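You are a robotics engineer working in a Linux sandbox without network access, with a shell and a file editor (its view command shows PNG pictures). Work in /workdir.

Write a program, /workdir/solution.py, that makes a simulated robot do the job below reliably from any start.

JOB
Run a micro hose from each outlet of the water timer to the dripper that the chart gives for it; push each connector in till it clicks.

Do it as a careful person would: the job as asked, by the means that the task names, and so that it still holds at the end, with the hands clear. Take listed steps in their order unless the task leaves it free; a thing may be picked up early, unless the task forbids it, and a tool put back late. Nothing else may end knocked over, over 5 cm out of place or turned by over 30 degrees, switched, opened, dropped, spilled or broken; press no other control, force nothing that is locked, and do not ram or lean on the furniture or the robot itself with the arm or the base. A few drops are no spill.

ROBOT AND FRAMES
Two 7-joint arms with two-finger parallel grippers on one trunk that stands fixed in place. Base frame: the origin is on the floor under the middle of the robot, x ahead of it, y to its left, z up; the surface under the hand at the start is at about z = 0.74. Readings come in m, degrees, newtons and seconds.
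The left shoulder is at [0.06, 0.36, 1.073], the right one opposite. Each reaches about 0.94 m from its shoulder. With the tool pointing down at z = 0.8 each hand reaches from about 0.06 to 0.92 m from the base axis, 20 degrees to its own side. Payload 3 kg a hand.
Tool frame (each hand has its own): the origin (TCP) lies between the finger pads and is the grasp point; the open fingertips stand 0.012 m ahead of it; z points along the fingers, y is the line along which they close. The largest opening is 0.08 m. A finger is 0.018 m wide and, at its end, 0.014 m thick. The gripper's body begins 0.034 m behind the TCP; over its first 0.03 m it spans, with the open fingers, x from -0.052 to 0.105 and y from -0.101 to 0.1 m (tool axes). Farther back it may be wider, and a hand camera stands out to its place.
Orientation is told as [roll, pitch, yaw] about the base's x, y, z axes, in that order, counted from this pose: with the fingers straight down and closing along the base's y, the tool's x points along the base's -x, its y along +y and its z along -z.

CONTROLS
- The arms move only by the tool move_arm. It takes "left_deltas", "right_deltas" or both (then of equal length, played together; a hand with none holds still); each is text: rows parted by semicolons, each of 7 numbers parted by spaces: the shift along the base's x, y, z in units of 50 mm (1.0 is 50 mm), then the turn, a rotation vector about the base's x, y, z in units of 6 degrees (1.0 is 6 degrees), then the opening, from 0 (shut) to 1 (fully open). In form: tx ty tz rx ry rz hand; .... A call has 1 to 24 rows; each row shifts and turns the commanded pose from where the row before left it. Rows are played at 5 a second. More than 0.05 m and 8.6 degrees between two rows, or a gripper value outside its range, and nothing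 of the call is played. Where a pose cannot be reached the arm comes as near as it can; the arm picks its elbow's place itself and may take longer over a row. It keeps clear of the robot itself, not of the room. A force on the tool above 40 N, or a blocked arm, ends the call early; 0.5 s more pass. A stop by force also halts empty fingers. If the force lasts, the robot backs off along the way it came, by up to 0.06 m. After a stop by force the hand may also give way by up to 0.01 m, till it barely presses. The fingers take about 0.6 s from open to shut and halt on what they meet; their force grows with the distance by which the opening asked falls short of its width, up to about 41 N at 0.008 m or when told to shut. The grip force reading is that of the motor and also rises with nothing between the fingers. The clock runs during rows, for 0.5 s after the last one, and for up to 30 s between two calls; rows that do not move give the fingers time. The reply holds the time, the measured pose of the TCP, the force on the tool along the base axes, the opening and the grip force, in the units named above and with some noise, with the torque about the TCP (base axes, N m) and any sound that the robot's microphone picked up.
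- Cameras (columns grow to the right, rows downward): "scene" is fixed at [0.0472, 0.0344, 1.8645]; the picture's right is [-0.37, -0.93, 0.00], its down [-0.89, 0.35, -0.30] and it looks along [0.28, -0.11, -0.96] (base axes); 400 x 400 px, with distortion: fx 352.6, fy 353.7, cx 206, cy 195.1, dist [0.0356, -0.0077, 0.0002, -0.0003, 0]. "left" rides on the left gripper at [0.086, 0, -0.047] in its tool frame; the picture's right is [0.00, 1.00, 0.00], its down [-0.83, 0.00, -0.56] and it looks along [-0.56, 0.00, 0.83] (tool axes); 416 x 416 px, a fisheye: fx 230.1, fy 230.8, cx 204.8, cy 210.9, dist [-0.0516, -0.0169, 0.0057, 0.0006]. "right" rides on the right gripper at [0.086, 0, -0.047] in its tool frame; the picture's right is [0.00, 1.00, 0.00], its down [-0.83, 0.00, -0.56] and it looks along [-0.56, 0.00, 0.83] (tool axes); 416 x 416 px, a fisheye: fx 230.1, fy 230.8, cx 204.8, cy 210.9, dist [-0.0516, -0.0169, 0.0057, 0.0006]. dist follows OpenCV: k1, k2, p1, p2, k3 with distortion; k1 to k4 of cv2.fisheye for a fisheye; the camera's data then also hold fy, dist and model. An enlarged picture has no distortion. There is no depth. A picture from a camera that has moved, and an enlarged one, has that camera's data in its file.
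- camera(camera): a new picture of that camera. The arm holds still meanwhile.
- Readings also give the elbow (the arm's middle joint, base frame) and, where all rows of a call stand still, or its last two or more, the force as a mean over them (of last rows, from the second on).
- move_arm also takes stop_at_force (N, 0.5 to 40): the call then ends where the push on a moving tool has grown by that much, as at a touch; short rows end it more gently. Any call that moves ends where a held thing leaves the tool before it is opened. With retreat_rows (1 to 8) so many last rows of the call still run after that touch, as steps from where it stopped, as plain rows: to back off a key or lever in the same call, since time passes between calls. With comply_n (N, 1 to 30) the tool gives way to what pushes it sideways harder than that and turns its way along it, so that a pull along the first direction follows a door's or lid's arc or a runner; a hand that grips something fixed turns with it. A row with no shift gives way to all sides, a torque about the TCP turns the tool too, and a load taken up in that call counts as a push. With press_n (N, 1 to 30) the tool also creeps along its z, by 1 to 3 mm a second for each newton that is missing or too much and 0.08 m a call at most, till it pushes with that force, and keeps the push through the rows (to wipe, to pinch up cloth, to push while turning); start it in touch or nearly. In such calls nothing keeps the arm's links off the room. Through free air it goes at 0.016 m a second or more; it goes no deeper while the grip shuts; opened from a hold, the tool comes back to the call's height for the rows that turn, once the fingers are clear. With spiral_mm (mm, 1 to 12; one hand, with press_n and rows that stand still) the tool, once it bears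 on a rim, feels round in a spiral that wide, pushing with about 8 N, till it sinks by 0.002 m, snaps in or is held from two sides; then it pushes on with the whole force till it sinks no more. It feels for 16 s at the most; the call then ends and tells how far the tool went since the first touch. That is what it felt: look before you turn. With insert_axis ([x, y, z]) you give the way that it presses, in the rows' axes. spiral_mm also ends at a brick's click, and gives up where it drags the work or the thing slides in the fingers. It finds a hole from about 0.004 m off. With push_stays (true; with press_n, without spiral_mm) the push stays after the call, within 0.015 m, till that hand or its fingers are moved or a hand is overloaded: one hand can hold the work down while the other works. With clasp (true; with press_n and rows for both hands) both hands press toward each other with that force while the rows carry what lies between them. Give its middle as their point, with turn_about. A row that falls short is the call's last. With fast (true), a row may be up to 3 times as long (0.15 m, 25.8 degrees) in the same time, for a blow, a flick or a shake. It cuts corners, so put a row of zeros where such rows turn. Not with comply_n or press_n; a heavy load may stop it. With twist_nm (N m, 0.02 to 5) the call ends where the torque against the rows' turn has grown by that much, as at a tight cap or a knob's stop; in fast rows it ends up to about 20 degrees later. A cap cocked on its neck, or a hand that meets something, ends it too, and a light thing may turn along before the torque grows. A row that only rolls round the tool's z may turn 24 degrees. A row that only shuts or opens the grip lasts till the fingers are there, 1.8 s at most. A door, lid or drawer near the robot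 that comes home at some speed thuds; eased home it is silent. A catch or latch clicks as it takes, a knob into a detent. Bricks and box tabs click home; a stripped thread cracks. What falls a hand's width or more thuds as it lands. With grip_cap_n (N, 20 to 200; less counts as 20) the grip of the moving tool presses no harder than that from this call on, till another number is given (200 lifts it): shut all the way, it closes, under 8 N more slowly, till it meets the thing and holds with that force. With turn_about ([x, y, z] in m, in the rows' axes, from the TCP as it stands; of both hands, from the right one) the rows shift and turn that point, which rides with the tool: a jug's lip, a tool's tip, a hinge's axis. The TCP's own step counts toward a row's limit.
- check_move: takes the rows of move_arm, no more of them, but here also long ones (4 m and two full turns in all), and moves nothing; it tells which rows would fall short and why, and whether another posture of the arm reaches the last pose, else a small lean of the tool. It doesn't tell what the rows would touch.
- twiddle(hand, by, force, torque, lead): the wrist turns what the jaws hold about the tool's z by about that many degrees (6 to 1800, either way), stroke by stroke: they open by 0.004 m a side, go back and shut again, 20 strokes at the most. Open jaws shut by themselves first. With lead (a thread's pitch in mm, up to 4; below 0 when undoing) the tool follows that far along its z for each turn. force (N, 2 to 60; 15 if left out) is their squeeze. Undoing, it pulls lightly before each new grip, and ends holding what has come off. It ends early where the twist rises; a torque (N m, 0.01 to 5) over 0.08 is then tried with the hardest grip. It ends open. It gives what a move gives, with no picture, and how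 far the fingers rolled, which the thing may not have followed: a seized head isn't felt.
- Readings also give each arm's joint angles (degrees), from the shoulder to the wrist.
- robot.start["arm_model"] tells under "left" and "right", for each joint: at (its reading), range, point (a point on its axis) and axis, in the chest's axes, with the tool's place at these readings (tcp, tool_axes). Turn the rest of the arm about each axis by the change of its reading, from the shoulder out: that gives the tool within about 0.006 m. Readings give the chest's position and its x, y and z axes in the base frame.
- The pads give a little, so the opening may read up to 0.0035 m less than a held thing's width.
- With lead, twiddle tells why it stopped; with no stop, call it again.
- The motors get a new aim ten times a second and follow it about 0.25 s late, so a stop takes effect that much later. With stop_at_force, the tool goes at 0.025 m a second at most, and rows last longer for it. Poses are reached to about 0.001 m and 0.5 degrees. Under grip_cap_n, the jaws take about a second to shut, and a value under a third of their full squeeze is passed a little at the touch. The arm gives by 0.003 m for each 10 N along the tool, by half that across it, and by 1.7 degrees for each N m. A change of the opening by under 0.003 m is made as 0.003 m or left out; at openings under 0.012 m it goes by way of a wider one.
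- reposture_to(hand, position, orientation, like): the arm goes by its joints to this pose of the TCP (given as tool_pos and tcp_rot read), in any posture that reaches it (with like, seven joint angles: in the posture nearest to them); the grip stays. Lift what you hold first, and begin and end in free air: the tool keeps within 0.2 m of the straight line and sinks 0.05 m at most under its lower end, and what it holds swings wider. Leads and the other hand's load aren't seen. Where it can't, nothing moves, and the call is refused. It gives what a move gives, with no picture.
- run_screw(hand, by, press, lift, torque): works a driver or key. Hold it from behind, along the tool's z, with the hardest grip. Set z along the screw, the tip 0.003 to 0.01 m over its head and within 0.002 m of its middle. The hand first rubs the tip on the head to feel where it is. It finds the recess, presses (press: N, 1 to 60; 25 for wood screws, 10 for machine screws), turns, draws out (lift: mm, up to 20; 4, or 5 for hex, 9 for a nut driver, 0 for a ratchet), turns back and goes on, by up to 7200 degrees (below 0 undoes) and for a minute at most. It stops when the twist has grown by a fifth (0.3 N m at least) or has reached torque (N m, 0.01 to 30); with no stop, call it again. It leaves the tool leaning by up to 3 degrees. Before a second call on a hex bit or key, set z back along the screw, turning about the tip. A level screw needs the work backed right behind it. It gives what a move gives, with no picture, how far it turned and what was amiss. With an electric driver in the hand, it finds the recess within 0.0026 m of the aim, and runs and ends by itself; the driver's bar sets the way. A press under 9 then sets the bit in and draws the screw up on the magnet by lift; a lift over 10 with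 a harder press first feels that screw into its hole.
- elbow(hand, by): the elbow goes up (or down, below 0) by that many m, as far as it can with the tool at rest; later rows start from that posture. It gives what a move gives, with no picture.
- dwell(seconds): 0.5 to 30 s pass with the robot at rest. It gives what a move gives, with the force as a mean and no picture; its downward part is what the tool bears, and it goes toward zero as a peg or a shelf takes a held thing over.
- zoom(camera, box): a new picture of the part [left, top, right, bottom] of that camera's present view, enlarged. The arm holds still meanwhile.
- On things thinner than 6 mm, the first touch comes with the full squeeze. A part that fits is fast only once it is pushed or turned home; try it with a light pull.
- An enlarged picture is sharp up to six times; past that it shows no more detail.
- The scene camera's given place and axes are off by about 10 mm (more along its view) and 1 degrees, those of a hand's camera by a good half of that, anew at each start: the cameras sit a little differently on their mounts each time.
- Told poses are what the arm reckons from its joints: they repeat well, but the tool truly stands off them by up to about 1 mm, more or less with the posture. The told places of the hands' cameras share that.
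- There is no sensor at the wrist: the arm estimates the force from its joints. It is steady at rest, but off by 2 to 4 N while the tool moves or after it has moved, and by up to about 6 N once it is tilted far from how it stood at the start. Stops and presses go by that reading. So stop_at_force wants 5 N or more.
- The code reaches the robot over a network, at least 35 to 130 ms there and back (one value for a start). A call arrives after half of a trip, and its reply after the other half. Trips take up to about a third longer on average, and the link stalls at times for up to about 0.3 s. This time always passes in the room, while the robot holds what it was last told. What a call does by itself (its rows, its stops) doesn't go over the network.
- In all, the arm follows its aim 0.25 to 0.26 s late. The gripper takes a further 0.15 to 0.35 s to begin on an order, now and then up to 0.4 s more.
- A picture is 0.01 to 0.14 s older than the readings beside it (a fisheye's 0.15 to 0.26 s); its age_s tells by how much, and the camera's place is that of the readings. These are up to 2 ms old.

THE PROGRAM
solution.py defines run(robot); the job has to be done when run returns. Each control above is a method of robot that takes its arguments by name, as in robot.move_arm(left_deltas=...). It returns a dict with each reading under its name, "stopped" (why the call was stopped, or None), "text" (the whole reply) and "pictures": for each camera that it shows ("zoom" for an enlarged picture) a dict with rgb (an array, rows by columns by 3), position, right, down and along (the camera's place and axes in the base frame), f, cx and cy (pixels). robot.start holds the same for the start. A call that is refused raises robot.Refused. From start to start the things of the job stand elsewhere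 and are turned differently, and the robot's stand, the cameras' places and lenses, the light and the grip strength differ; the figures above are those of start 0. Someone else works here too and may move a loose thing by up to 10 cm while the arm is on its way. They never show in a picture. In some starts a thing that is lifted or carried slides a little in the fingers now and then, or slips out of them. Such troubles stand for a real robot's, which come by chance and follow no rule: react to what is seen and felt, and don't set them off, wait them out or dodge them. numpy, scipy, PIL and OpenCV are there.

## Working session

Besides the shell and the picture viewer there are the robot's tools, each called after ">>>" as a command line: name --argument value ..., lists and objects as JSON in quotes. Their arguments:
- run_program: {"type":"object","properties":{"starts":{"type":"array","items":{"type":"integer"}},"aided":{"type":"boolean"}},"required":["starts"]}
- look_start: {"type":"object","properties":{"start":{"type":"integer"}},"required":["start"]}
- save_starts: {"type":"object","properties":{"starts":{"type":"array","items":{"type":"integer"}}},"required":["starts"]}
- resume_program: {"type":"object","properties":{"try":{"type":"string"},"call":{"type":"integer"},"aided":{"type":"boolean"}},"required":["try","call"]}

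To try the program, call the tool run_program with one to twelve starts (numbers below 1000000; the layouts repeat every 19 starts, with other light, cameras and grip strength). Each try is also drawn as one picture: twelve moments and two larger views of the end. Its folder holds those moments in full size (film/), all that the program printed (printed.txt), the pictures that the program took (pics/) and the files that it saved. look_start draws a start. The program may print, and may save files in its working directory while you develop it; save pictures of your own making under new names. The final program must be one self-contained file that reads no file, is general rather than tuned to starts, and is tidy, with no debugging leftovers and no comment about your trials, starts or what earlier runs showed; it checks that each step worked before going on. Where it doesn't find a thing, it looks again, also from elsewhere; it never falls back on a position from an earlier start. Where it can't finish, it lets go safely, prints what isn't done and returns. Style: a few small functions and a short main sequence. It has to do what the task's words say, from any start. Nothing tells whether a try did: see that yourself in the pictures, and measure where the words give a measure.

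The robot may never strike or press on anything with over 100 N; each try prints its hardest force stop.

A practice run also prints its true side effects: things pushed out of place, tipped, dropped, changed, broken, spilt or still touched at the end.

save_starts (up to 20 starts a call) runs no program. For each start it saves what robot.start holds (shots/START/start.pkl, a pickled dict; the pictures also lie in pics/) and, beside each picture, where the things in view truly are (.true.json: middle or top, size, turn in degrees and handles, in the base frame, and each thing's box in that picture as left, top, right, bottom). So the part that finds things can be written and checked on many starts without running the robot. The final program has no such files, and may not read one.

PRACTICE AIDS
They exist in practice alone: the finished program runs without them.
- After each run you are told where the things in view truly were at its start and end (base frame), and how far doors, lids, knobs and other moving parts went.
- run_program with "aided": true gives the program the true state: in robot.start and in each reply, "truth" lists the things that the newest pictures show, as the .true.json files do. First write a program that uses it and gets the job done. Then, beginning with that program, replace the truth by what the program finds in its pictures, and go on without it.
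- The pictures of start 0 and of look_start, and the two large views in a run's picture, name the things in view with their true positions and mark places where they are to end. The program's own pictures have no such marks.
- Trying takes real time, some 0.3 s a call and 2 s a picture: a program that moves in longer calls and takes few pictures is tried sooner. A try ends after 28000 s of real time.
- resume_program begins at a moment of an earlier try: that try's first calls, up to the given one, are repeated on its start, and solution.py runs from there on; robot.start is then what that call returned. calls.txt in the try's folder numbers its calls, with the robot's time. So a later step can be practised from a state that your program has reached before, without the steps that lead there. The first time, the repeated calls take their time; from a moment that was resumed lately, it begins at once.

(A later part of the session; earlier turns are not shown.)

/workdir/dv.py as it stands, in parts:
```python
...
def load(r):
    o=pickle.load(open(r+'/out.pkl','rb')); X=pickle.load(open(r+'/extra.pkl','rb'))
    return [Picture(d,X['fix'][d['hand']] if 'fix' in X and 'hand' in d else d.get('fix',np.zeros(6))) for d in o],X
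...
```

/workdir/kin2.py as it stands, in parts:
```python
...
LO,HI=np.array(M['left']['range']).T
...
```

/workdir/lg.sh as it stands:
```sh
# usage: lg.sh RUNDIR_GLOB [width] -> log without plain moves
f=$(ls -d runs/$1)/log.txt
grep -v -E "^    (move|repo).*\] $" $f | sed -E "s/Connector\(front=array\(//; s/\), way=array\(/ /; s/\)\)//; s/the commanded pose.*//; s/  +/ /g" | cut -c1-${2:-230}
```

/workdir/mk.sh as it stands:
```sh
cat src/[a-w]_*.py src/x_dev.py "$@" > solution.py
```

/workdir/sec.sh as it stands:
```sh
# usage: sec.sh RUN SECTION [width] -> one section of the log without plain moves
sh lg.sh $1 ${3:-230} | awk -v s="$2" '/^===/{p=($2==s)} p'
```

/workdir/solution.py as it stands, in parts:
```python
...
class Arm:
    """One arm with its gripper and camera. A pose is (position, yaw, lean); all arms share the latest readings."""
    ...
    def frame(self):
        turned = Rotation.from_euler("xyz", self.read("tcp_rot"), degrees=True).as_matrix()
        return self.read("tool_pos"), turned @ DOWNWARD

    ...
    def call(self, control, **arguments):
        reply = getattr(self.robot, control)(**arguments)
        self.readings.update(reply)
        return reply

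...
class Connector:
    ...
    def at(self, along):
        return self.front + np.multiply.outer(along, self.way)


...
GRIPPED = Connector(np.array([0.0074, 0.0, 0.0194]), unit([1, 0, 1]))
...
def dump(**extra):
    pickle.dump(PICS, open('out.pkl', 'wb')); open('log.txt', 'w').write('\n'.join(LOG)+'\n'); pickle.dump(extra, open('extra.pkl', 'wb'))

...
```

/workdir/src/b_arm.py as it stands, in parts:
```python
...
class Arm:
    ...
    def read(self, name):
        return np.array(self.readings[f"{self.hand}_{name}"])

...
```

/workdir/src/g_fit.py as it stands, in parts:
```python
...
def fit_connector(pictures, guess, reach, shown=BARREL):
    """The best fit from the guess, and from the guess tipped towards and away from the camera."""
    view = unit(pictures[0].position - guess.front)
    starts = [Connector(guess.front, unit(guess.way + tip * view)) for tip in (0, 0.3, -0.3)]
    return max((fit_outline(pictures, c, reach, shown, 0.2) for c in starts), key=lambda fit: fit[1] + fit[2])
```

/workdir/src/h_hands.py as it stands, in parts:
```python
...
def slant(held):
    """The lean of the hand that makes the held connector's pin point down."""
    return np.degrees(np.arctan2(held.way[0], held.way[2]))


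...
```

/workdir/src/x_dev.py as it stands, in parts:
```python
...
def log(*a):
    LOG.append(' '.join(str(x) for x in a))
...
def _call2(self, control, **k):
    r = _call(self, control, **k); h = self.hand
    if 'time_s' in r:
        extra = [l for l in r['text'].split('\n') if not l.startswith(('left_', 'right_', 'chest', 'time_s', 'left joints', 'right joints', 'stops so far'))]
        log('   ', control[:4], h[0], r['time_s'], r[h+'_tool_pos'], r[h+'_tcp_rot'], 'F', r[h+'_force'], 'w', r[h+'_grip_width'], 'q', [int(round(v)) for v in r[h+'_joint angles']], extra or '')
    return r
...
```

```bash
cd /workdir; sh sec.sh 023_start30 O1 200 | head -8; sh sec.sh 023_start24 O1 200 | head -8; grep -h -B1 "TROUBLE.*did not get" runs/023_*/log.txt | grep -v -E "^(--|TROUBLE)" | sed -E "s/  +/ /g" | cut -c1-330 | awk '!s[substr($0,18,40)]++' | head -20
```

```text
=== O1
scene [156, 157, 158, 159, 160, 161]
ties [0.0031 0.3685 0.7514] 0.37
TROUBLE the free end of a hose is not in view
peek 162 trouble
scene [163, 164, 165, 166, 167, 168]
ties [0.0029 0.369 0.7508] 0.36 [0.0551 0.0507 0.8121] 0.05
TROUBLE the free end of a hose is not in view
=== O1
 move r 1120.7 [0.4612, -0.3677, 1.0366] [-0.3, 19.9, 0.2] F [-0.9, 0.7, 1.7] w 0.08 q [-1, -11, 0, 134, -1, 77, -1] ['head pan, tilt: [-6.1, 57.2]']
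 move r 1122.6 [0.3236, -0.3716, 1.0531] [0.0, 10.0, -0.2] F [0.8, -0.6, -0.1] w 0.08 q [-2, -46, 0, 160, -1, 76, -2] ['head pan, tilt: [-6.1, 57.2]']
 move r 1125.3 [0.3199, -0.6605, 1.1002] [0.1, 0.1, 0.2] F [0.9, -0.3, -0.8] w 0.08 q [-15, -32, -30, 142, -17, 68, -35] ['head pan, tilt: [-6.1, 57.2]']
 repo r 1126.2 [0.3198, -0.6597, 1.1005] [0.0, 0.1, 0.2] F [-0.7, 1.1, -0.2] w 0.08 q [-18, -32, -27, 142, -15, 68, -36] ['head pan, tilt: [-6.1, 57.2]']
 move l 1129.6 [0.4626, 0.2824, 1.0547] [0.1, 20.1, 0.1] F [0.1, 1.1, -0.3] w 0.0798 q [2, -11, 7, 130, 4, 80, 7] ['head pan, tilt: [-6.1, 57.3]']
 move l 1131.7 [0.3114, 0.2746, 1.0413] [0.0, 10.0, 0.2] F [0.4, 0.0, 0.8] w 0.0798 q [7, -46, 9, 161, 9, 74, 10] ['head pan, tilt: [-6.1, 57.3]']
 move l 1135.0 [0.4777, -0.0379, 1.0339] [0.2, 19.9, -0.1] F [-0.1, 1.4, 0.9] w 0.0798 q [17, 17, 26, 101, 6, 78, 40] ['head pan, tilt: [-6.1, 57.2]']
 move l 851.3 [0.2764, 0.2643, 0.759] [0.3, 42.9, -85.9] F [0.3, -1.1, -2.1] w 0.0134 q [-58, -46, 125, 161, 33, 39, -58] 
 move r 1641.9 [0.332, -0.4277, 0.8291] [0.3, -0.2, 41.9] F [3.0, -0.5, 0.4] w 0.0042 q [39, -14, -68, 174, -48, 17, -25] ["right hand out of reach, approached as far as the arm can: row 1 (row 1: the arm would meet the robot's body; short by 0.015 m and 0.0 degrees)"]
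 move r 1712.9 [0.3192, -0.4611, 0.7646] [0.0, 25.5, 4.2] F [2.1, -1.7, 1.4] w 0.0134 q [-65, 19, 40, 157, -40, 39, 10] 
 move r 1785.1 [0.319, -0.4616, 0.7652] [0.0, 25.6, 4.2] F [0.6, 0.9, 0.8] w 0.0134 q [-68, 20, 42, 157, -42, 40, 11] 
 move r 1858.6 [0.3198, -0.4633, 0.7649] [0.2, 24.7, 4.3] F [1.3, -0.2, 0.6] w 0.0134 q [-69, 20, 43, 157, -43, 39, 11] 
 move r 1929.9 [0.3198, -0.4638, 0.7658] [0.1, 25.0, 5.2] F [0.7, -0.8, 0.7] w 0.0134 q [-70, 20, 44, 157, -43, 40, 11] 
 move r 2000.4 [0.3199, -0.4638, 0.7645] [0.1, 21.2, 7.3] F [0.1, 0.4, -0.3] w 0.0134 q [-77, 22, 48, 159, -51, 37, 14] 
 move r 2072.2 [0.3205, -0.4651, 0.7623] [-0.3, 25.2, 6.8] F [0.8, 0.4, -0.9] w 0.0134 q [-64, 20, 39, 157, -43, 39, 10] 
 move r 2144.1 [0.3219, -0.4649, 0.7657] [-0.1, 26.3, 7.3] F [-0.2, -0.1, 0.8] w 0.0134 q [-66, 20, 41, 156, -43, 41, 9] 
 move r 2215.8 [0.3215, -0.4663, 0.7628] [-0.2, 22.4, 7.9] F [0.5, 0.0, 0.0] w 0.0134 q [-74, 22, 46, 158, -50, 38, 13] 
 move l 883.9 [0.6424, 0.243, 0.8874] [0.2, 16.1, -38.7] F [2.2, 0.7, 0.5] w 0.0 q [9, 29, 5, 105, -11, 62, -19] ['stopped in row 4 (left hand): the held thing left the tool; the commanded pose is now the measured one']
 move r 1334.8 [0.6398, -0.5665, 0.7624] [0.2, 32.8, 38.8] F [2.2, -2.8, -1.8] w 0.0135 q [-54, 71, 58, 86, -76, 93, -16] 
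 move r 370.7 [0.2698, -0.1169, 1.0784] [0.1, 10.4, 51.7] F [0.2, 0.8, -1.1] w 0.0 q [29, -37, 18, 149, 9, 77, -12] ['head pan, tilt: [-6.1, 57.3]', 'heard: thud', 'stopped in row 6 (right hand): the held thing left the tool; the commanded pose is now the measured one']
 move r 1772.0 [0.4289, -0.4941, 0.7628] [0.0, 39.5, 25.1] F [1.5, -0.6, -0.4] w 0.0136 q [7, 30, -17, 133, -17, 53, -21] ['head pan, tilt: [-6.1, 57.3]']
 move l 518.0 [0.5998, 0.4106, 0.758] [-0.1, 43.5, -97.3] F [2.2, 1.0, 0.5] w 0.0136 q [-14, 38, 19, 120, -79, 56, -30] 
 move l 842.6 [0.5711, 0.1439, 0.7661] [-0.3, 20.4, 4.0] F [1.4, 1.1, 0.8] w 0.0134 q [24, 38, -3, 109, 13, 52, 15] 
 move r 726.7 [0.3808, -0.6125, 0.7949] [0.4, 38.5, 109.2] F [0.0, -2.2, -1.7] w 0.0286 q [32, 45, -51, 164, 3, -33, -116] ['right hand out of reach, approached as far as the arm can: row 1 (row 1: joint 6 at its end (1 is at the shoulder); short by 0.011 m and 3.0 degrees)']
```

```bash
cd /workdir; sed -i "s/'stops so far'))/'stops so far', 'head pan'))/" src/x_dev.py; for d in runs/023_*; do sed -i -E "s/\['head pan, tilt: \[[^]]*\]'\]//; s/'head pan, tilt: \[[^]]*\]', //" $d/log.txt; done; awk '/^held 228/{p=1} p{print; n++} n>14{exit}' runs/023_start21/log.txt | sed -E "s/  +/ /g" | cut -c1-260; sh sec.sh 023_start24 O1 200 | head -5; grep -c cannot runs/023_*/log.txt
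```

```text
held 228 [16.1222 1.1674 25.6321] 50.5 0.95 0.62 0.0134
 move r 1694.2 [0.3656, -0.414, 0.9902] [0.2, 10.0, 4.3] F [0.7, 0.0, -1.3] w 0.0134 q [1, -31, -10, 160, -8, 61, -7] 
 move r 1696.2 [0.3398, -0.2851, 0.9996] [-0.1, -0.2, 0.0] F [0.0, -0.3, 0.7] w 0.0134 q [12, -44, 3, 169, 2, 55, 13] 
 move r 1698.6 [0.3595, -0.1293, 0.9191] [-0.1, -19.8, 0.0] F [1.1, 0.1, 1.0] w 0.0134 q [5, -20, 39, 169, -5, 13, 48] 
 move r 1700.6 [0.4112, -0.1289, 0.8544] [0.2, -54.0, -0.4] F [-0.2, 1.1, 0.5] w 0.0134 q [-54, -62, 113, 167, -1, -32, 84] 
 move r 1701.8 [0.4111, -0.1288, 0.8431] [-0.1, -47.2, 0.1] F [0.6, 1.1, 1.5] w 0.0134 q [-59, -54, 112, 166, -8, -31, 81] 
slid 229 [ 0.2047 -0.6189 -4.7731] 0.81 0.0134
 move r 1703.2 [0.41, -0.1293, 0.8241] [-0.3, -47.2, 0.2] F [1.4, 1.5, 1.5] w 0.0134 q [-62, -56, 118, 165, -2, -33, 79] ['right hand out of reach, approached as far as the arm can: row 3 (row 3: joint 6 at its end (1 is at the shoulder); short by 0.009 m and 
 move r 1704.6 [0.4102, -0.1292, 0.9493] [-0.3, -46.9, 0.0] F [2.7, 2.1, -0.6] w 0.0134 q [-32, -40, 79, 171, -6, -13, 62] 
 move r 1709.0 [0.3192, -0.4613, 0.952] [0.0, 25.6, 4.1] F [0.9, 1.5, -0.4] w 0.0134 q [-56, -29, 42, 159, 9, 68, -31] 
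 move r 1711.2 [0.3193, -0.461, 0.7864] [0.0, 25.5, 4.2] F [0.1, 0.5, 0.2] w 0.0134 q [-68, 14, 45, 159, -33, 40, 5] 
 move r 1712.9 [0.3192, -0.4611, 0.7646] [0.0, 25.5, 4.2] F [2.1, -1.7, 1.4] w 0.0134 q [-65, 19, 40, 157, -40, 39, 10] 
TROUBLE the right hand did not get where it should
peek 230 trouble
 move r 1714.2 [0.3192, -0.4611, 0.7646] [0.0, 25.5, 4.1] F [2.1, -1.7, 1.3] w 0.0283 q [-65, 19, 40, 157, -40, 39, 10] 
=== O1
scene [172, 173, 174, 175, 176, 177]
ties [-0.0063 0.2971 0.7465] 0.68 [0.0898 0.4557 0.7476] 0.16
blocked there is no room to take the connector
TROUBLE a hose lies out of reach
runs/023_start20/log.txt:0
runs/023_start21/log.txt:16
runs/023_start23/log.txt:0
runs/023_start24/log.txt:1
runs/023_start30/log.txt:0
runs/023_start35/log.txt:2
```

```bash
cd /workdir; cat > pk.py <<'EOF'
# usage: pk.py size cols RUN:idx,idx RUN:idx ... -> v/a.png
import sys,pickle,cv2,numpy as np
size,cols=int(sys.argv[1]),int(sys.argv[2]); ims=[]
for a in sys.argv[3:]:
    r,ix=a.split(':'); o=pickle.load(open('runs/'+r+'/out.pkl','rb'))
    for i in map(int,ix.split(',')):
        p=o[i]; im=cv2.resize(p['rgb'][:,:,::-1],(size,size),interpolation=cv2.INTER_CUBIC)
        cv2.putText(im,'%s %d %s'%(r[9:],i,p.get('tag','')),(4,16),0,.5,(0,255,255),1,cv2.LINE_AA); ims.append(im)
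while len(ims)%cols: ims.append(ims[0]*0)
cv2.imwrite('v/a.png',np.vstack([np.hstack(ims[k:k+cols]) for k in range(0,len(ims),cols)]))
EOF
n=$(sh sec.sh 023_start24 O1 | grep -m1 peek | cut -d' ' -f2); echo $n; python pk.py 480 3 023_start30:158,160,162 023_start24:$((n-4)),$((n-2)),$n
```

```text
178
```

View /workdir/v/a.png

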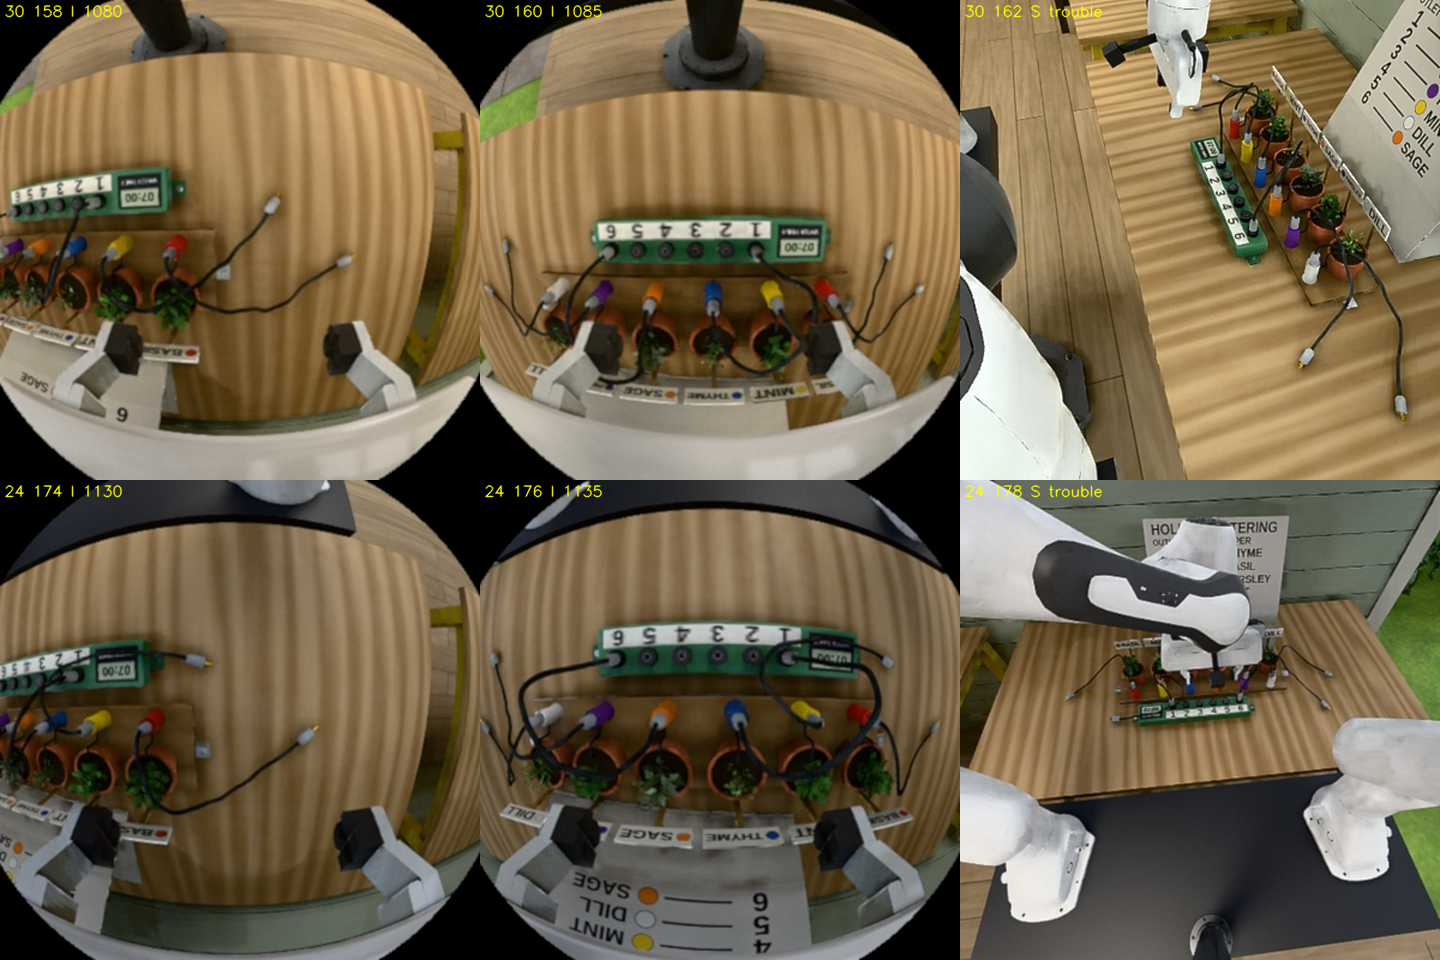

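```bash
cd /workdir; python - <<'EOF'
exec(open('kin2.py').read().split("if __name__=='__main__':\n    for s in range(19)")[0])
print(LO,HI)
EOF
sh sec.sh 023_start21 D0 250 | grep -v -E "^(end|traced|refit|scene|peek)" | head -22; echo; sh sec.sh 023_start21 D3 250 | grep -v -E "^(end|traced|refit|scene|peek)" | head -18
```

```text
[-164.  -99. -164.    6. -164.  -33. -209.] [164.  99. 164. 174. 164. 179. 119.]
=== D0
held 29 [16.4936 0.2995 26.2684] 43.9 0.94 0.51 0.0134
slid 30 [ 0.4881 -0.9418 -6.6021] 0.75 0.0134
 move l 161.5 [0.4856, 0.0744, 0.826] [0.9, -44.5, -1.2] F [3.1, 1.3, -0.3] w 0.0134 q [-61, -68, 120, 133, 124, 11, -39] ['the left tool went since the first touch: [-0.0003, -0.0004, -0.0023]', 'stopped in row 3 (left hand): it sank and bears again
sunk [0.747 0.8808 3.8043] 0.7 False
pushed [1.547 0.6808 6.3043] 1.7 False [ 2.2 -1. 28.8]
pushed [1.547 0.6808 6.4043] 1.6 False [ 0.1 -1.5 28.6]
pushed [1.547 0.7808 6.5043] 1.6 False [-1.7 0. 31.1]
eased [1.2 2.9 1.9]
slid 32 [-0.1727 -1.0434 -6.3505] 0.70 0.0134
 move l 185.6 [0.4859, 0.0737, 0.825] [1.4, -45.3, -0.8] F [2.2, 1.4, -0.1] w 0.0134 q [-61, -69, 120, 132, 124, 10, -37] ['the left tool went since the first touch: [-0.0027, -0.0011, -0.0049]', 'stopped in row 3 (left hand): it sank and bears again
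sunk [1.8979 1.5906 4.1682] 1.5 False
pushed [2.4979 1.0906 5.2682] 2.4 False [ 0.9 -0.9 29.9]
pushed [2.4979 1.0906 5.3682] 2.4 False [ 0.9 -0.9 29.7]
pushed [2.4979 1.0906 5.4682] 2.4 False [ 0.9 -0.8 29.6]
eased [2.2 1.7 5.3]
slid 34 [ 0.3644 -1.2547 -6.5747] 0.67 0.0134
 move l 210.7 [0.4858, 0.0749, 0.8247] [-0.1, -45.8, 0.1] F [4.1, 0.0, -0.2] w 0.0134 q [-60, -71, 119, 133, 126, 12, -37] ['the left tool went since the first touch: [-0.0038, -0.0014, -0.0048]', 'stopped in row 3 (left hand): it sank and bears agai
sunk [3.7201 0.3956 3.9541] 1.9 False
pushed [4.6201 0.3956 5.6541] 3.0 False [ 3.8 -1.5 29.1]
pushed [4.6201 0.3956 5.7541] 3.1 False [ 4.1 -1.5 30.5]
pushed [4.6201 0.3956 5.7541] 3.1 False [ 4.1 -1.7 30.5]

=== D3
blocked there is no room to take the connector
lay_out [-0.0817 0.0844 0.7533] [-0.0787 0.0938 0.7561] 72.25388197388797 -> [-0.1766 0.1226 0.7585] 62.000000000000014
 move r 995.5 [0.3401, -0.0556, 0.7586] [-0.4, 0.3, 72.2] F [-2.4, -1.5, 1.6] w 0.0277 q [38, 22, 6, 150, -19, 8, -10] ["stopped in row 3 (right hand): the force on the tool changed by as much as was asked; 
TROUBLE there is no room to take the connector
held 142 [15.9838 1.1538 25.6577] 47.8 0.91 0.67 0.0134
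slid 143 [-0.2209 -1.1485 -8.1937] 0.70 0.0134
 move r 1084.8 [0.4832, -0.196, 0.8241] [2.2, -48.0, -1.6] F [0.9, 1.2, 1.0] w 0.0134 q [-56, -81, 116, 147, 148, 30, -53] ['the right tool went since the first touch: [-0.0031, -0.001, -0.0052]', 'stopped in row 3 (right hand): it sank and bears aga
sunk [2.9179 0.8482 4.4926] 1.0 False
pushed [3.6179 0.8482 7.0926] 2.0 False [-1.2 5.8 28.7]
pushed [3.6179 0.8482 7.1926] 2.0 False [-1.4 5.9 28.6]
pushed [3.6179 0.8482 7.2926] 2.1 False [-1.4 6.1 31.4]
eased [-3.4 3.3 1.6]
slid 145 [ 0.2905 -1.038 -4.6307] 0.71 0.0134
 move r 1106.8 [0.4851, -0.1956, 0.8241] [1.1, -47.4, -1.2] F [-0.6, -0.5, 0.3] w 0.0134 q [-57, -80, 116, 147, 146, 29, -52] ['the right tool went since the first touch: [-0.0006, -0.0003, -0.005]', 'stopped in row 3 (right hand): it sank and bears 
sunk [1.0806 0.4984 4.1135] 0.4 False
pushed [1.8806 0.3984 5.6135] 1.4 False [ 3.6 4.3 28.6]
pushed [1.8806 0.3984 5.7135] 1.3 False [ 1.7 3.7 30.2]
```

```bash
cd /workdir; cat > st.py <<'EOF'
# plugging statistics
import sys,glob,re,numpy as np
for r in sorted(glob.glob('runs/'+sys.argv[1])):
    out=[]; sec=''; q=''
    for l in open(r+'/log.txt'):
        if l.startswith('==='): sec=l.split()[1]
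        m=re.search(r' q \[([^]]*)\]',l)
        if m: q=m.group(1).split(', ')[5]
        if l.startswith('held'): out.append('\n %s s%.0f'%(sec,float(l.split(']')[1].split()[0])))
        if l.startswith(('sunk','pushed')):
            v=np.array(l.split('[')[1].split(']')[0].split(),float); rest=l.split(']')[1].split()
            out.append('%s(%.0f %.0f %.0f l%.0f q%s%s)'%(l[0],*v,float(rest[0]),q,'*' if rest[1]=='True' else ''))
    print(r,' '.join(out).replace('\n',' |'))
EOF
python st.py '023_*'
```

```text
runs/023_start20  | D0 s47 s(2 2 6 l1 q-24) p(1 1 11 l2 q-25*)  | D5 s46 s(2 1 6 l0 q41) p(3 0 11 l1 q41*)  | D1 s44 s(3 1 6 l1 q-11) p(2 1 11 l1 q-12*)  | D4 s47 s(2 1 5 l1 q32) p(2 1 11 l2 q33*)  | D2 s45 s(0 1 6 l-0 q73) p(0 1 11 l1 q73*)  | D3 s46 s(1 2 6 l1 q33) p(2 2 11 l2 q33*)  | O2 s46 s(2 2 6 l1 q-8) p(2 1 11 l1 q-9*)  | O3 s49 s(3 1 6 l1 q34) p(3 1 11 l2 q33*)  | O1 s45 s(4 -0 6 l0 q11) p(4 1 11 l1 q11*)  | O4 s48 s(4 0 5 l1 q18) p(4 0 11 l2 q18*)  | O0 s48 s(0 1 5 l0 q-2) p(0 1 10 l1 q-2*)  | O5 s49 s(0 1 5 l1 q31) p(1 1 9 l2 q31) p(2 1 12 l2 q30*)
runs/023_start21  | D0 s44 s(1 1 4 l1 q11) p(2 1 6 l2 q11) p(2 1 6 l2 q11) p(2 1 7 l2 q11) s(2 2 4 l2 q10) p(2 1 5 l2 q10) p(2 1 5 l2 q10) p(2 1 5 l2 q10) s(4 0 4 l2 q12) p(5 0 6 l3 q12) p(5 0 6 l3 q12) p(5 0 6 l3 q12)  | D0 s46 s(-0 1 6 l1 q79) p(0 1 12 l2 q80*)  | D5 s48 s(5 0 4 l1 q42) p(6 -0 10 l2 q44*)  | D1 s50 s(2 1 7 l1 q-11) p(3 1 12 l2 q-12*)  | D4 s46 s(1 1 4 l1 q35) p(2 0 7 l2 q35) p(2 0 7 l2 q35) p(2 0 7 l2 q35) s(2 -0 5 l2 q35) p(3 -0 10 l3 q35*)  | D2 s44 s(1 1 4 l1 q22) p(1 1 6 l2 q21) p(1 1 6 l2 q21) p(1 1 6 l2 q21)  | D2 s46 s(3 1 6 l1 q3) p(3 1 11 l1 q2*)  | D3 s48 s(3 1 4 l1 q30) p(4 1 7 l2 q30) p(4 1 7 l2 q30) p(4 1 7 l2 q30) s(1 0 4 l0 q29) p(2 0 6 l1 q29) p(2 0 6 l1 q29) p(2 0 6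 l1 q29) s(4 1 4 l1 q30) p(5 0 6 l2 q29) p(5 1 7 l2 q29) p(5 1 7 l2 q29)  | D3 s45 s(1 1 6 l1 q30) p(2 0 11 l2 q30*)  | O2 s49 s(2 1 6 l1 q-6) p(2 1 12 l2 q-7*)  | O3 s52 s(3 -1 4 l1 q17) p(4 -1 7 l2 q16) p(4 -1 10 l2 q16*)  | O1 s44 s(4 1 7 l-0 q14) p(3 1 12 l0 q14*)  | O4 s50  | O4 s49  | O4 s48  | O4 s48  | O4 s52  | O4 s49  | O4 s47  | O4 s51  | O0 s46 s(2 2 6 l1 q0) p(2 1 11 l1 q0*)  | O5 s48 s(0 0 6 l0 q35) p(1 0 11 l1 q34*)
runs/023_start23  | D0 s44 s(2 -2 5 l1 q-23) p(1 -1 10 l2 q-24*)  | D5 s44 s(1 -1 6 l1 q29) p(1 -1 10 l1 q30*)  | D1 s44 s(2 -1 5 l1 q-10) p(0 -0 11 l2 q-12*)  | D4 s44 s(-1 -1 5 l1 q26) p(-0 -0 10 l2 q26*)  | D2 s45 s(2 -1 5 l1 q11) p(1 -1 10 l2 q11*)  | D3 s46 s(1 0 6 l1 q-29) p(-0 -0 11 l2 q-30*)  | O2 s46 s(4 -0 5 l1 q-15) p(3 -0 11 l2 q-16*)  | O3 s48 s(1 -2 6 l1 q54) p(0 -1 11 l2 q55*)  | O1 s46  | O1 s44 s(5 -0 6 l1 q14) p(4 -0 12 l1 q13*)  | O4 s48 s(2 0 5 l1 q-26) p(1 0 11 l2 q-27*)  | O0 s47 s(-2 -1 4 l1 q-10) p(-2 -1 10 l2 q-11*)  | O5 s50 s(3 -2 7 l-0 q59) p(3 -3 10 l1 q59) p(3 -2 12 l1 q59) p(3 -2 12 l1 q59)  | O5 s46 s(1 -2 6 l0 q58) p(0 -1 13 l2 q58*)
runs/023_start24  | D0 s44 s(2 -2 7 l0 q29) p(2 -1 12 l1 q28*)  | D5 s46 s(2 -1 7 l0 q35) p(3 -0 11 l1 q35) p(3 -0 14 l1 q36)  | D5 s46  | D5 s48 s(2 0 7 l1 q34) p(2 0 12 l1 q35*)  | D1 s44 s(1 1 7 l1 q-25) p(1 -0 12 l2 q-26*)  | D4 s46 s(0 0 7 l0 q29) p(0 -0 12 l2 q28*)  | D2 s45 s(2 0 7 l1 q-13) p(1 -0 12 l2 q-15*)  | D3 s46 s(0 -0 7 l0 q-29) p(1 -0 12 l1 q-31*)  | O2 s41 s(4 -2 6 l-0 q-25) p(3 -2 9 l1 q-26) p(3 -2 9 l1 q-26) p(3 -2 9 l1 q-26) s(3 -0 6 l0 q-20) p(4 -1 9 l1 q-21) p(4 -1 10 l1 q-21) p(4 -1 10 l1 q-21) s(3 -1 6 l-0 q-20) p(3 -1 11 l0 q-21*)  | O3 s46 s(1 0 8 l1 q22) p(1 -0 13 l2 q22*)  | O4 s47 s(2 1 7 l1 q-19) p(2 -0 12 l1 q-20*)  | O0 s49 s(2 0 6 l1 q-14) p(2 -0 12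 l1 q-15*)  | O5 s48 s(2 1 6 l1 q-33) p(2 1 6 l1 q-33) p(2 1 6 l1 q-33) p(2 1 6 l1 q-33)  | O5 s47 s(3 -2 8 l1 q-31) p(2 -1 12 l2 q-32*)
runs/023_start30  | D0 s45 s(2 0 7 l1 q-22) p(0 -0 13 l2 q-24*)  | D5 s44 s(2 0 7 l1 q-27) p(-0 1 12 l2 q-30*)  | D1 s46 s(2 0 7 l1 q-14) p(1 -0 13 l2 q-16*)  | D4 s44 s(1 2 8 l1 q-23) p(-1 1 15 l2 q-25*)  | D2 s43 s(-1 -0 6 l0 q8) p(-1 0 8 l1 q7) p(-1 0 8 l1 q7) p(-1 0 8 l1 q7)  | D2 s45 s(2 -1 7 l1 q7) p(1 -0 13 l2 q6*)  | D3 s44 s(1 -0 7 l1 q-12) p(-1 1 14 l2 q-14*)  | O2 s40 s(6 -1 8 l1 q-14) p(7 -0 8 l2 q-15) p(8 -1 13 l2 q-14) p(8 -0 18 l2 q-15)  | O2 s45 s(2 0 7 l1 q-19) p(1 -0 13 l2 q-20*)  | O3 s52 s(2 2 6 l1 q18) p(2 2 12 l2 q18*)  | O4 s48 s(0 2 6 l1 q-17) p(-0 1 11 l2 q-18*)  | O0 s45 s(2 -1 8 l0 q-13) p(1 -0 13 l1 q-14*)  | O5 s48 s(1 0 6 l1 q-27) p(-0 1 12 l2 q-28*)
runs/023_start35  | D0 s46 s(3 -0 7 l2 q73) p(2 0 12 l3 q74*)  | D5 s45 s(-1 1 6 l1 q26) p(-1 0 11 l2 q28*)  | D1 s48 s(5 -0 8 l1 q75) p(3 0 13 l2 q75*)  | D4 s46 s(1 0 5 l2 q47) p(1 -0 10 l2 q47*)  | D2 s45 s(5 -0 6 l0 q8) p(4 0 7 l2 q7) p(4 0 7 l2 q7) p(4 0 8 l2 q7) s(5 -1 8 l0 q8) p(3 -0 15 l1 q7*)  | D3 s45 s(0 1 6 l1 q36) p(0 1 11 l2 q36*)  | O2 s46 s(4 -2 7 l1 q-4) p(3 -1 12 l1 q-4*)  | O3 s54 s(3 1 4 l1 q54) p(3 -0 11 l2 q55*)  | O1 s50 s(5 -0 7 l1 q21) p(5 -0 12 l1 q20*)  | O4 s53 s(5 1 6 l1 q27) p(6 1 12 l2 q27) p(6 1 15 l2 q27)  | O4 s47 s(-0 0 6 l0 q27) p(0 0 12 l1 q26*)  | O0 s49 s(4 -2 7 l0 q2) p(3 -1 13 l1 q2*)  | O5 s50 s(0 1 5 l1 q60) p(1 -0 10 l2 q61*)
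```

```bash
cd /workdir; python pk.py 360 4 023_start21:29,30,31,33,142,143,144,146; sh sec.sh 023_start21 D0 420 | grep -m2 "since the first touch" | sed 's/.*q \[/[/'; sh sec.sh 023_start20 D0 420 | grep -m1 "since the first touch" | sed 's/.*q \[/[/'
```

```text
[-61, -68, 120, 133, 124, 11, -39] ['the left tool went since the first touch: [-0.0003, -0.0004, -0.0023]', 'stopped in row 3 (left hand): it sank and bears again, or is held from two sides; 
[-61, -69, 120, 132, 124, 10, -37] ['the left tool went since the first touch: [-0.0027, -0.0011, -0.0049]', 'stopped in row 3 (left hand): it sank and bears again, or is held from two sides; 
[96, 53, -55, 143, 3, -24, 62] ['the left tool went since the first touch: [-0.0021, -0.001, -0.0035]', 'stopped in row 3 (left hand): it sank and bears again, or is held from two sides; 
```

View /workdir/v/a.png

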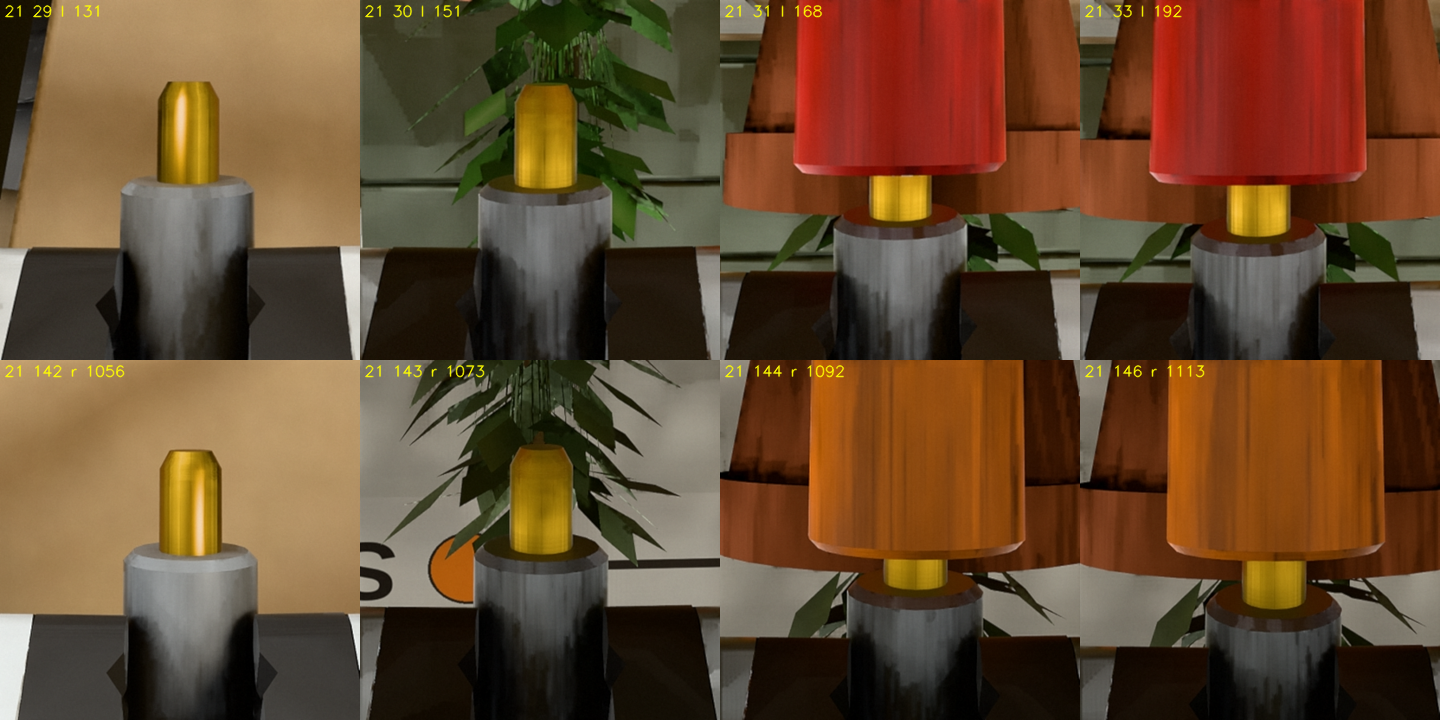

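```bash
cd /workdir; grep -n "spiral" runs/023_start21/calls.txt | cut -c1-150 | head -4; grep -m1 -A3 "spiral" runs/023_start21/calls.txt | cut -c1-200
cp solution.py sol_023.py
cat > e9.py <<'EOF'
def run(robot):
    readings=dict(robot.start); a=Arm(robot,'left',readings); a.opening=0
    def show(t,r): print(t,r['time_s'],a.read('tool_pos'),a.read('tcp_rot'),a.read('force'),a.read('torque'),r.get('heard'),r['stopped'])
    def rock(rows):
        pin=a.frame[1]@GRIPPED.at(0.008)
        r=a.call('move_arm',left_deltas=';'.join('0 0 0 %.3f %.3f %.3f 0'%tuple(np.array(v)/6) for v in rows),press_n=30,insert_axis=[0,0,-1],turn_about=pin.tolist())
        show(rows,r); return 'snap' in str(r.get('heard'))
    z=(0,0,0)
    if rock([z]*6): return
    for rows in SEQ:
        if rock(rows): break
    dump()
z=(0,0,0)
SEQ=[[(0,2,0),z],[(0,2,0),z],[(0,2,0),z],[(0,-2,0)]*4+[z],[(0,-2,0),z],[(0,-2,0),z],[(0,2,0)]*3,[(2,0,0),z],[(-2,0,0)]*2+[z]]
EOF
sh mk.sh e9.py
```

```text
(no output)
```

```bash
cd /workdir; grep -n -E " (15[5-9]|16[0-5])\.[0-9]" runs/023_start21/calls.txt | cut -c1-200 | head; head -3 runs/023_start21/calls.txt | cut -c1-200
```

```text
103:103 161.5 s move_arm
104:104 163.3 s move_arm
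105:105 165.1 s move_arm
1 0.1 s camera
2 0.2 s camera
3 0.3 s check_move
```

>>> resume_program --try "023_start21" --call 103

```text
start 21: the program ran to its end; ended at 168 s after 6 calls; force stops 0; side effects: dw plug3a is still touched; picture: runs/024_start21/film.png
truly, at the start (base frame, m): micro hose middle [0.248, 0.149, 0.744]; hose connector middle [0.247, 0.336, 0.747], turned 180.0 degrees; hose connector middle [0.248, -0.037, 0.747], turned 180.0 degrees; micro hose middle [0.243, -0.416, 0.746]; hose connector middle [0.296, -0.242, 0.748], turned -122.0 degrees; hose connector middle [0.237, -0.601, 0.747], turned -171.0 degrees; micro hose middle [0.288, 0.09, 0.744]; hose connector middle [0.275, 0.276, 0.747], turned -177.0 degrees; hose connector middle [0.3, -0.096, 0.747], turned -177.0 degrees; micro hose middle [0.248, -0.291, 0.744]; hose connector middle [0.214, -0.107, 0.747], turned -179.0 degrees; hose connector middle [0.278, -0.477, 0.747], turned 177.0 degrees; micro hose middle [0.377, 0.126, 0.744]; hose connector middle [0.415, 0.308, 0.747], turned 168.0 degrees; hose connector middle [0.34, -0.057, 0.747], turned 168.0 degrees; micro hose middle [0.357, -0.355, 0.744]
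truly, at the end (base frame, m): micro hose middle [0.248, 0.149, 0.744]; hose connector middle [0.247, 0.336, 0.747], turned 180.0 degrees; hose connector middle [0.248, -0.037, 0.747], turned 180.0 degrees; micro hose middle [0.254, -0.415, 0.744]; hose connector middle [0.299, -0.235, 0.748], turned 162.0 degrees; hose connector middle [0.237, -0.601, 0.748], turned 3.0 degrees; micro hose middle [0.288, 0.09, 0.744]; hose connector middle [0.275, 0.276, 0.747], turned -177.0 degrees; hose connector middle [0.3, -0.096, 0.747], turned -177.0 degrees; micro hose middle [0.54, 0.192, 0.808]; hose connector middle [0.49, 0.075, 0.808], turned -1.0 degrees; hose connector middle [0.502, 0.343, 0.748], turned 49.0 degrees; micro hose middle [0.377, 0.126, 0.744]; hose connector middle [0.415, 0.308, 0.747], turned 168.0 degrees; hose connector middle [0.34, -0.057, 0.747], turned 168.0 degrees; micro hose middle [0.357, -0.355, 0.744]
[(0, 0, 0), (0, 0, 0), (0, 0, 0), (0, 0, 0), (0, 0, 0), (0, 0, 0)] 163.5 [0.4847 0.0743 0.8233] [  0.9 -45.5  -0.9] [-2.4  1.2 29. ] [-0.23  0.12 -0.15] None None
[(0, 2, 0), (0, 0, 0)] 164.5 [0.4849 0.0744 0.8234] [  0.6 -43.6  -0.8] [-1.9 -0.8 30.9] [-0.15 -0.03  0.03] None None
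[(0, 2, 0), (0, 0, 0)] 165.5 [0.485  0.0744 0.8234] [  0.4 -41.7  -0.5] [-5.7 -0.9 31.2] [-0.07 -0.11  0.01] None None
[(0, 2, 0), (0, 0, 0)] 166.5 [0.4852 0.0743 0.8233] [  0.7 -39.6  -0.6] [-7.6  1.3 29.6] [ 0.02 -0.1  -0.09] None None
[(0, -2, 0), (0, -2, 0), (0, -2, 0), (0, -2, 0), (0, 0, 0)] 168.2 [0.4829 0.0745 0.8175] [  0.7 -46.9  -1. ] [-2.7  2.1 20.7] [ 0.15  0.04 -0.03] snap None
```

```bash
cd /workdir; sed -i 's/^SEQ=.*/SEQ=[[(0,0,3),z],[(0,0,3),z],[(0,0,-3)]*4+[z],[(0,0,3)]*2+[z],[(0,-2,0),z],[(0,-2,0),z],[(0,-2,0),z]]/' e9.py; sh mk.sh e9.py; python - <<'EOF'
exec(open('/workdir/dv.py').read().replace("'src/","'/workdir/src/"))
import re
# full fits of the pictures after lifting and at the hover
for r in ['023_start21','023_start20']:
    P,X=load('runs/'+r); out=[]; n=0
    for l in open('runs/'+r+'/log.txt'):
        if l.startswith(('held','slid')) and n<16:
            i=int(l.split()[1]); c,p,b=fit_connector([P[i]],GRIPPED,0.006,shown=0.008); n+=1
            out.append('%s%d %.0f (%.1f %.1f) %.1f %.1f'%('\n' if l[0]=='h' else '',i,slant(c),*(c.front[[0,2]]*1000),p,b))
    print(r,' | '.join(out))
EOF
```

```text
023_start21 
29 44 (8.9 18.3) 0.9 0.5 | 30 43 (14.1 12.8) 0.9 0.5 | 32 43 (14.8 11.3) 0.9 0.5 | 34 59 (11.4 14.2) 0.8 0.5 | 
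46 46 (7.3 20.1) 1.0 0.8 | 47 41 (9.9 17.3) 0.9 0.5 | 
58 47 (7.7 17.3) 0.9 0.6 | 59 44 (17.9 7.4) 0.6 0.3 | 
84 50 (5.8 20.5) 1.0 0.7 | 85 43 (11.1 14.8) 0.9 0.4 | 
96 46 (6.7 18.2) 0.9 0.8 | 97 42 (14.9 10.2) 0.9 0.3 | 99 42 (15.0 9.3) 0.9 0.4 | 
110 44 (9.3 17.7) 1.0 0.5 | 111 42 (13.3 13.3) 0.9 0.3 | 
123 46 (8.7 18.6) 1.0 0.7
023_start20 
29 47 (7.2 19.3) 1.0 0.7 | 30 41 (11.2 15.2) 0.9 0.4 | 
41 46 (9.4 19.1) 0.9 0.9 | 42 41 (13.5 14.9) 0.9 0.2 | 
53 44 (6.8 19.5) 1.0 0.5 | 54 41 (10.0 16.2) 0.9 0.4 | 
74 47 (9.2 19.5) 0.9 1.0 | 75 41 (13.6 15.0) 0.9 0.4 | 
86 45 (8.5 19.4) 1.0 0.6 | 87 41 (11.0 16.7) 0.9 0.3 | 
98 46 (9.3 18.8) 0.9 1.0 | 99 40 (13.1 14.9) 0.9 0.2 | 
110 46 (7.3 19.1) 1.0 0.8 | 111 43 (10.2 16.0) 0.9 0.5 | 
129 49 (9.2 19.0) 0.9 0.8 | 130 42 (14.8 13.3) 0.9 0.4
```

>>> resume_program --try "023_start21" --call 103

```text
start 21: the program ran to its end; ended at 169 s after 7 calls; force stops 0; side effects: dw plug3a is still touched; picture: runs/025_start21/film.png
truly, at the start (base frame, m): micro hose middle [0.248, 0.149, 0.744]; hose connector middle [0.247, 0.336, 0.747], turned 180.0 degrees; hose connector middle [0.248, -0.037, 0.747], turned 180.0 degrees; micro hose middle [0.243, -0.416, 0.746]; hose connector middle [0.296, -0.242, 0.748], turned -122.0 degrees; hose connector middle [0.237, -0.601, 0.747], turned -171.0 degrees; micro hose middle [0.288, 0.09, 0.744]; hose connector middle [0.275, 0.276, 0.747], turned -177.0 degrees; hose connector middle [0.3, -0.096, 0.747], turned -177.0 degrees; micro hose middle [0.248, -0.291, 0.744]; hose connector middle [0.214, -0.107, 0.747], turned -179.0 degrees; hose connector middle [0.278, -0.477, 0.747], turned 177.0 degrees; micro hose middle [0.377, 0.126, 0.744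]; hose connector middle [0.415, 0.308, 0.747], turned 168.0 degrees; hose connector middle [0.34, -0.057, 0.747], turned 168.0 degrees; micro hose middle [0.357, -0.355, 0.744]
truly, at the end (base frame, m): micro hose middle [0.248, 0.149, 0.744]; hose connector middle [0.247, 0.336, 0.747], turned 180.0 degrees; hose connector middle [0.248, -0.037, 0.747], turned 180.0 degrees; micro hose middle [0.254, -0.415, 0.744]; hose connector middle [0.299, -0.235, 0.748], turned 162.0 degrees; hose connector middle [0.237, -0.601, 0.748], turned 3.0 degrees; micro hose middle [0.288, 0.09, 0.744]; hose connector middle [0.275, 0.276, 0.747], turned -177.0 degrees; hose connector middle [0.3, -0.096, 0.747], turned -177.0 degrees; micro hose middle [0.541, 0.192, 0.807]; hose connector middle [0.491, 0.075, 0.808], turned 1.0 degrees; hose connector middle [0.502, 0.343, 0.748], turned 45.0 degrees; micro hose middle [0.377, 0.126, 0.744]; hose connector middle [0.415, 0.308, 0.747], turned 168.0 degrees; hose connector middle [0.34, -0.057, 0.747], turned 168.0 degrees; micro hose middle [0.357, -0.355, 0.744]
[(0, 0, 0), (0, 0, 0), (0, 0, 0), (0, 0, 0), (0, 0, 0), (0, 0, 0)] 163.5 [0.4849 0.0744 0.824 ] [  0.8 -45.5  -0.9] [ 2.6 -0.4 29. ] [-0.23  0.13 -0.18] None None
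[(0, 0, 3), (0, 0, 0)] 164.4 [0.4848 0.0744 0.8235] [  0.7 -45.4   2.1] [-2.6  1.1 29.1] [-0.13  0.08 -0.05] None None
[(0, 0, 3), (0, 0, 0)] 165.4 [0.4849 0.0739 0.8234] [  0.9 -45.3   4.9] [-1.7  0.7 29.7] [0.01 0.   0.01] None None
[(0, 0, -3), (0, 0, -3), (0, 0, -3), (0, 0, -3), (0, 0, 0)] 167.1 [0.4843 0.0751 0.8225] [  0.9 -45.4  -6.8] [-0.5 -1.1 29. ] [-0.04  0.12 -0.01] None None
[(0, 0, 3), (0, 0, 3), (0, 0, 0)] 168.3 [0.4841 0.0746 0.8223] [  0.6 -45.3  -1.1] [-2.1  0.2 27.8] [ 0.14  0.   -0.1 ] None None
[(0, -2, 0), (0, 0, 0)] 169.3 [0.4833 0.0744 0.8178] [  0.5 -47.   -0.8] [-0.4  0.8 17.7] [ 0.24  0.09 -0.11] snap None
```

```bash
cd /workdir; grep -h cannot runs/023_start21/log.txt runs/023_start24/log.txt runs/023_start35/log.txt | sed -E 's/  +/ /g' | cut -c1-400 | awk 'NR%3==1'; echo; grep -h -B3 "something lies under" runs/023_start24/log.txt | grep move | sed -E 's/  +/ /g' | cut -c1-150 | head -8; echo; for s in 21 30; do sh sec.sh 023_start$s D2 260 | grep -A3 -m1 eased; done; awk '/^held/{p=1} /^slid/{p=0} p&&/repo/{print FILENAME}' runs/023_*/log.txt
```

```text
cannot left [[0.3, -0.25, 1.05, -108.2, -15.0], [0.3, -0.25, 0.87, -108.2, -15.0], [0.3, -0.25, 0.82, -108.2, -45.5], [0.3, -0.25, 0.76, -108.2, -45.5]] left hand would fall short: row 4, 5 (row 4: the arm would meet the other arm; short by 0.025 m and 16.0 degrees; no clear posture reaches the last pose from here; it does with the tool turned by [-12.0, -4.0, -8.0] degrees about the base axes)
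cannot left [[0.3, -0.25, 1.05, -108.2, -15.0], [0.3, -0.25, 0.87, -108.2, -15.0], [0.3, -0.25, 0.82, -108.2, -45.5], [0.3, -0.25, 0.76, -108.2, -45.5]] left hand would fall short: row 3, 4 (row 3: the arm would meet the other arm; short by 0.031 m and 19.0 degrees; no clear posture reaches the last pose from here; it does with the tool turned by [-12.0, -4.0, -8.0] degrees about the base axes)
cannot left [[0.25, -0.23, 1.05, -92.15, -15.0], [0.25, -0.23, 0.87, -92.15, -15.0], [0.25, -0.23, 0.82, -92.15, -45.5], [0.25, -0.23, 0.76, -92.15, -45.5]] left hand would fall short: row 2, 3, 4 (row 2: the arm would meet the other arm; short by 0.144 m and 0.0 degrees; no clear posture reaches the last pose from here; it does with the tool turned by [-11.0, -7.0, -8.0] degrees about the base ax
cannot right [[0.41, -0.25, 0.85, -12.05, 54.0], [0.41, -0.25, 0.84, -12.05, 47.0], [0.41, -0.25, 0.79, -12.05, 49.0]] right hand would fall short: row 1 (row 1: the arm would meet the robot's body; short by 0.006 m and 3.0 degrees; another posture of the arm reaches the last pose)
cannot right [[0.41, -0.21, 0.85, -24.05, 54.0], [0.41, -0.21, 0.84, -24.05, 47.0], [0.41, -0.21, 0.79, -24.05, 49.0]] right hand would fall short: row 1, 2, 3 (row 1: the arm would meet the robot's body; short by 0.052 m and 26.0 degrees; another posture of the arm reaches the last pose)
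cannot right [[0.41, -0.21, 0.85, -24.05, 49.0], [0.41, -0.21, 0.84, -24.05, 47.0], [0.41, -0.21, 0.79, -24.05, 49.0]] right hand would fall short: row 1, 2, 3 (row 1: the arm would meet the robot's body; short by 0.049 m and 22.0 degrees; another posture of the arm reaches the last pose)
cannot right [[0.32, -0.66, 1.1, 0.0, 0.0]] right hand would fall short: row 1 (row 1: the arm would meet the robot's body; short by 0.476 m and 43.0 degrees; another posture of the arm reaches the last pose)

refit 39 Connector(front=array([ 0.253 , -0.0489, 0.7482]), way=array([ 0.0433, -0.9991, 0.0046])) 0.76 0.72 moved [ 0.1662 -0.2968 1.2636]
 move r 203.7 [0.2518, -0.0296, 0.7727] [0.3, 45.2, 92.5] F [1.0, 0.5, -1.4] w 0.0276 q [44, 33, 23, 127, -31, 71, -1] 
 move r 205.2 [0.2524, -0.029, 0.7598] [0.2, 45.1, 92.5] F [-0.8, -0.4, 6.8] w 0.0276 q [44, 35, 22, 126, -32, 70, 0] ["stopped in row 4 (right hand):
 move r 222.1 [0.2536, -0.1253, 0.7597] [-0.3, 0.1, 92.4] F [0.9, 1.4, 1.0] w 0.0132 q [52, 16, -7, 168, -25, -4, -23] 
 move r 223.3 [0.2537, -0.1252, 0.7598] [0.2, 0.0, 92.4] F [1.0, 0.9, 0.7] w 0.0284 q [49, 16, -5, 168, -25, -4, -23] 
 move r 225.8 [0.2534, -0.1253, 1.0492] [-0.2, 0.1, 92.4] F [1.2, -0.5, -0.9] w 0.0284 q [34, -46, 16, 161, 12, 64, -52] 
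refit 121 Connector(front=array([ 0.4528, -0.5009, 0.7469]), way=array([ 0.3135, -0.9496, -0.0075])) 0.90 0.84 moved [ 0.0163 -0.1754 0.5525]
 move r 745.7 [0.4463, -0.4826, 0.7724] [-0.6, 44.4, 107.8] F [0.2, 2.0, -1.8] w 0.0276 q [21, 23, -28, 148, -103, 31, -11] 

eased [-0.1 4.7 9.9]
TROUBLE the left hand did not get where it should
peek 113 trouble
scene [114, 115, 116, 117, 118, 119]
eased [-2.5 3.5 13.5]
TROUBLE the left hand did not get where it should
peek 80 trouble
scene [81, 82, 83, 84, 85, 86]
runs/023_start21/log.txt
runs/023_start23/log.txt
runs/023_start23/log.txt
runs/023_start24/log.txt
runs/023_start24/log.txt
```

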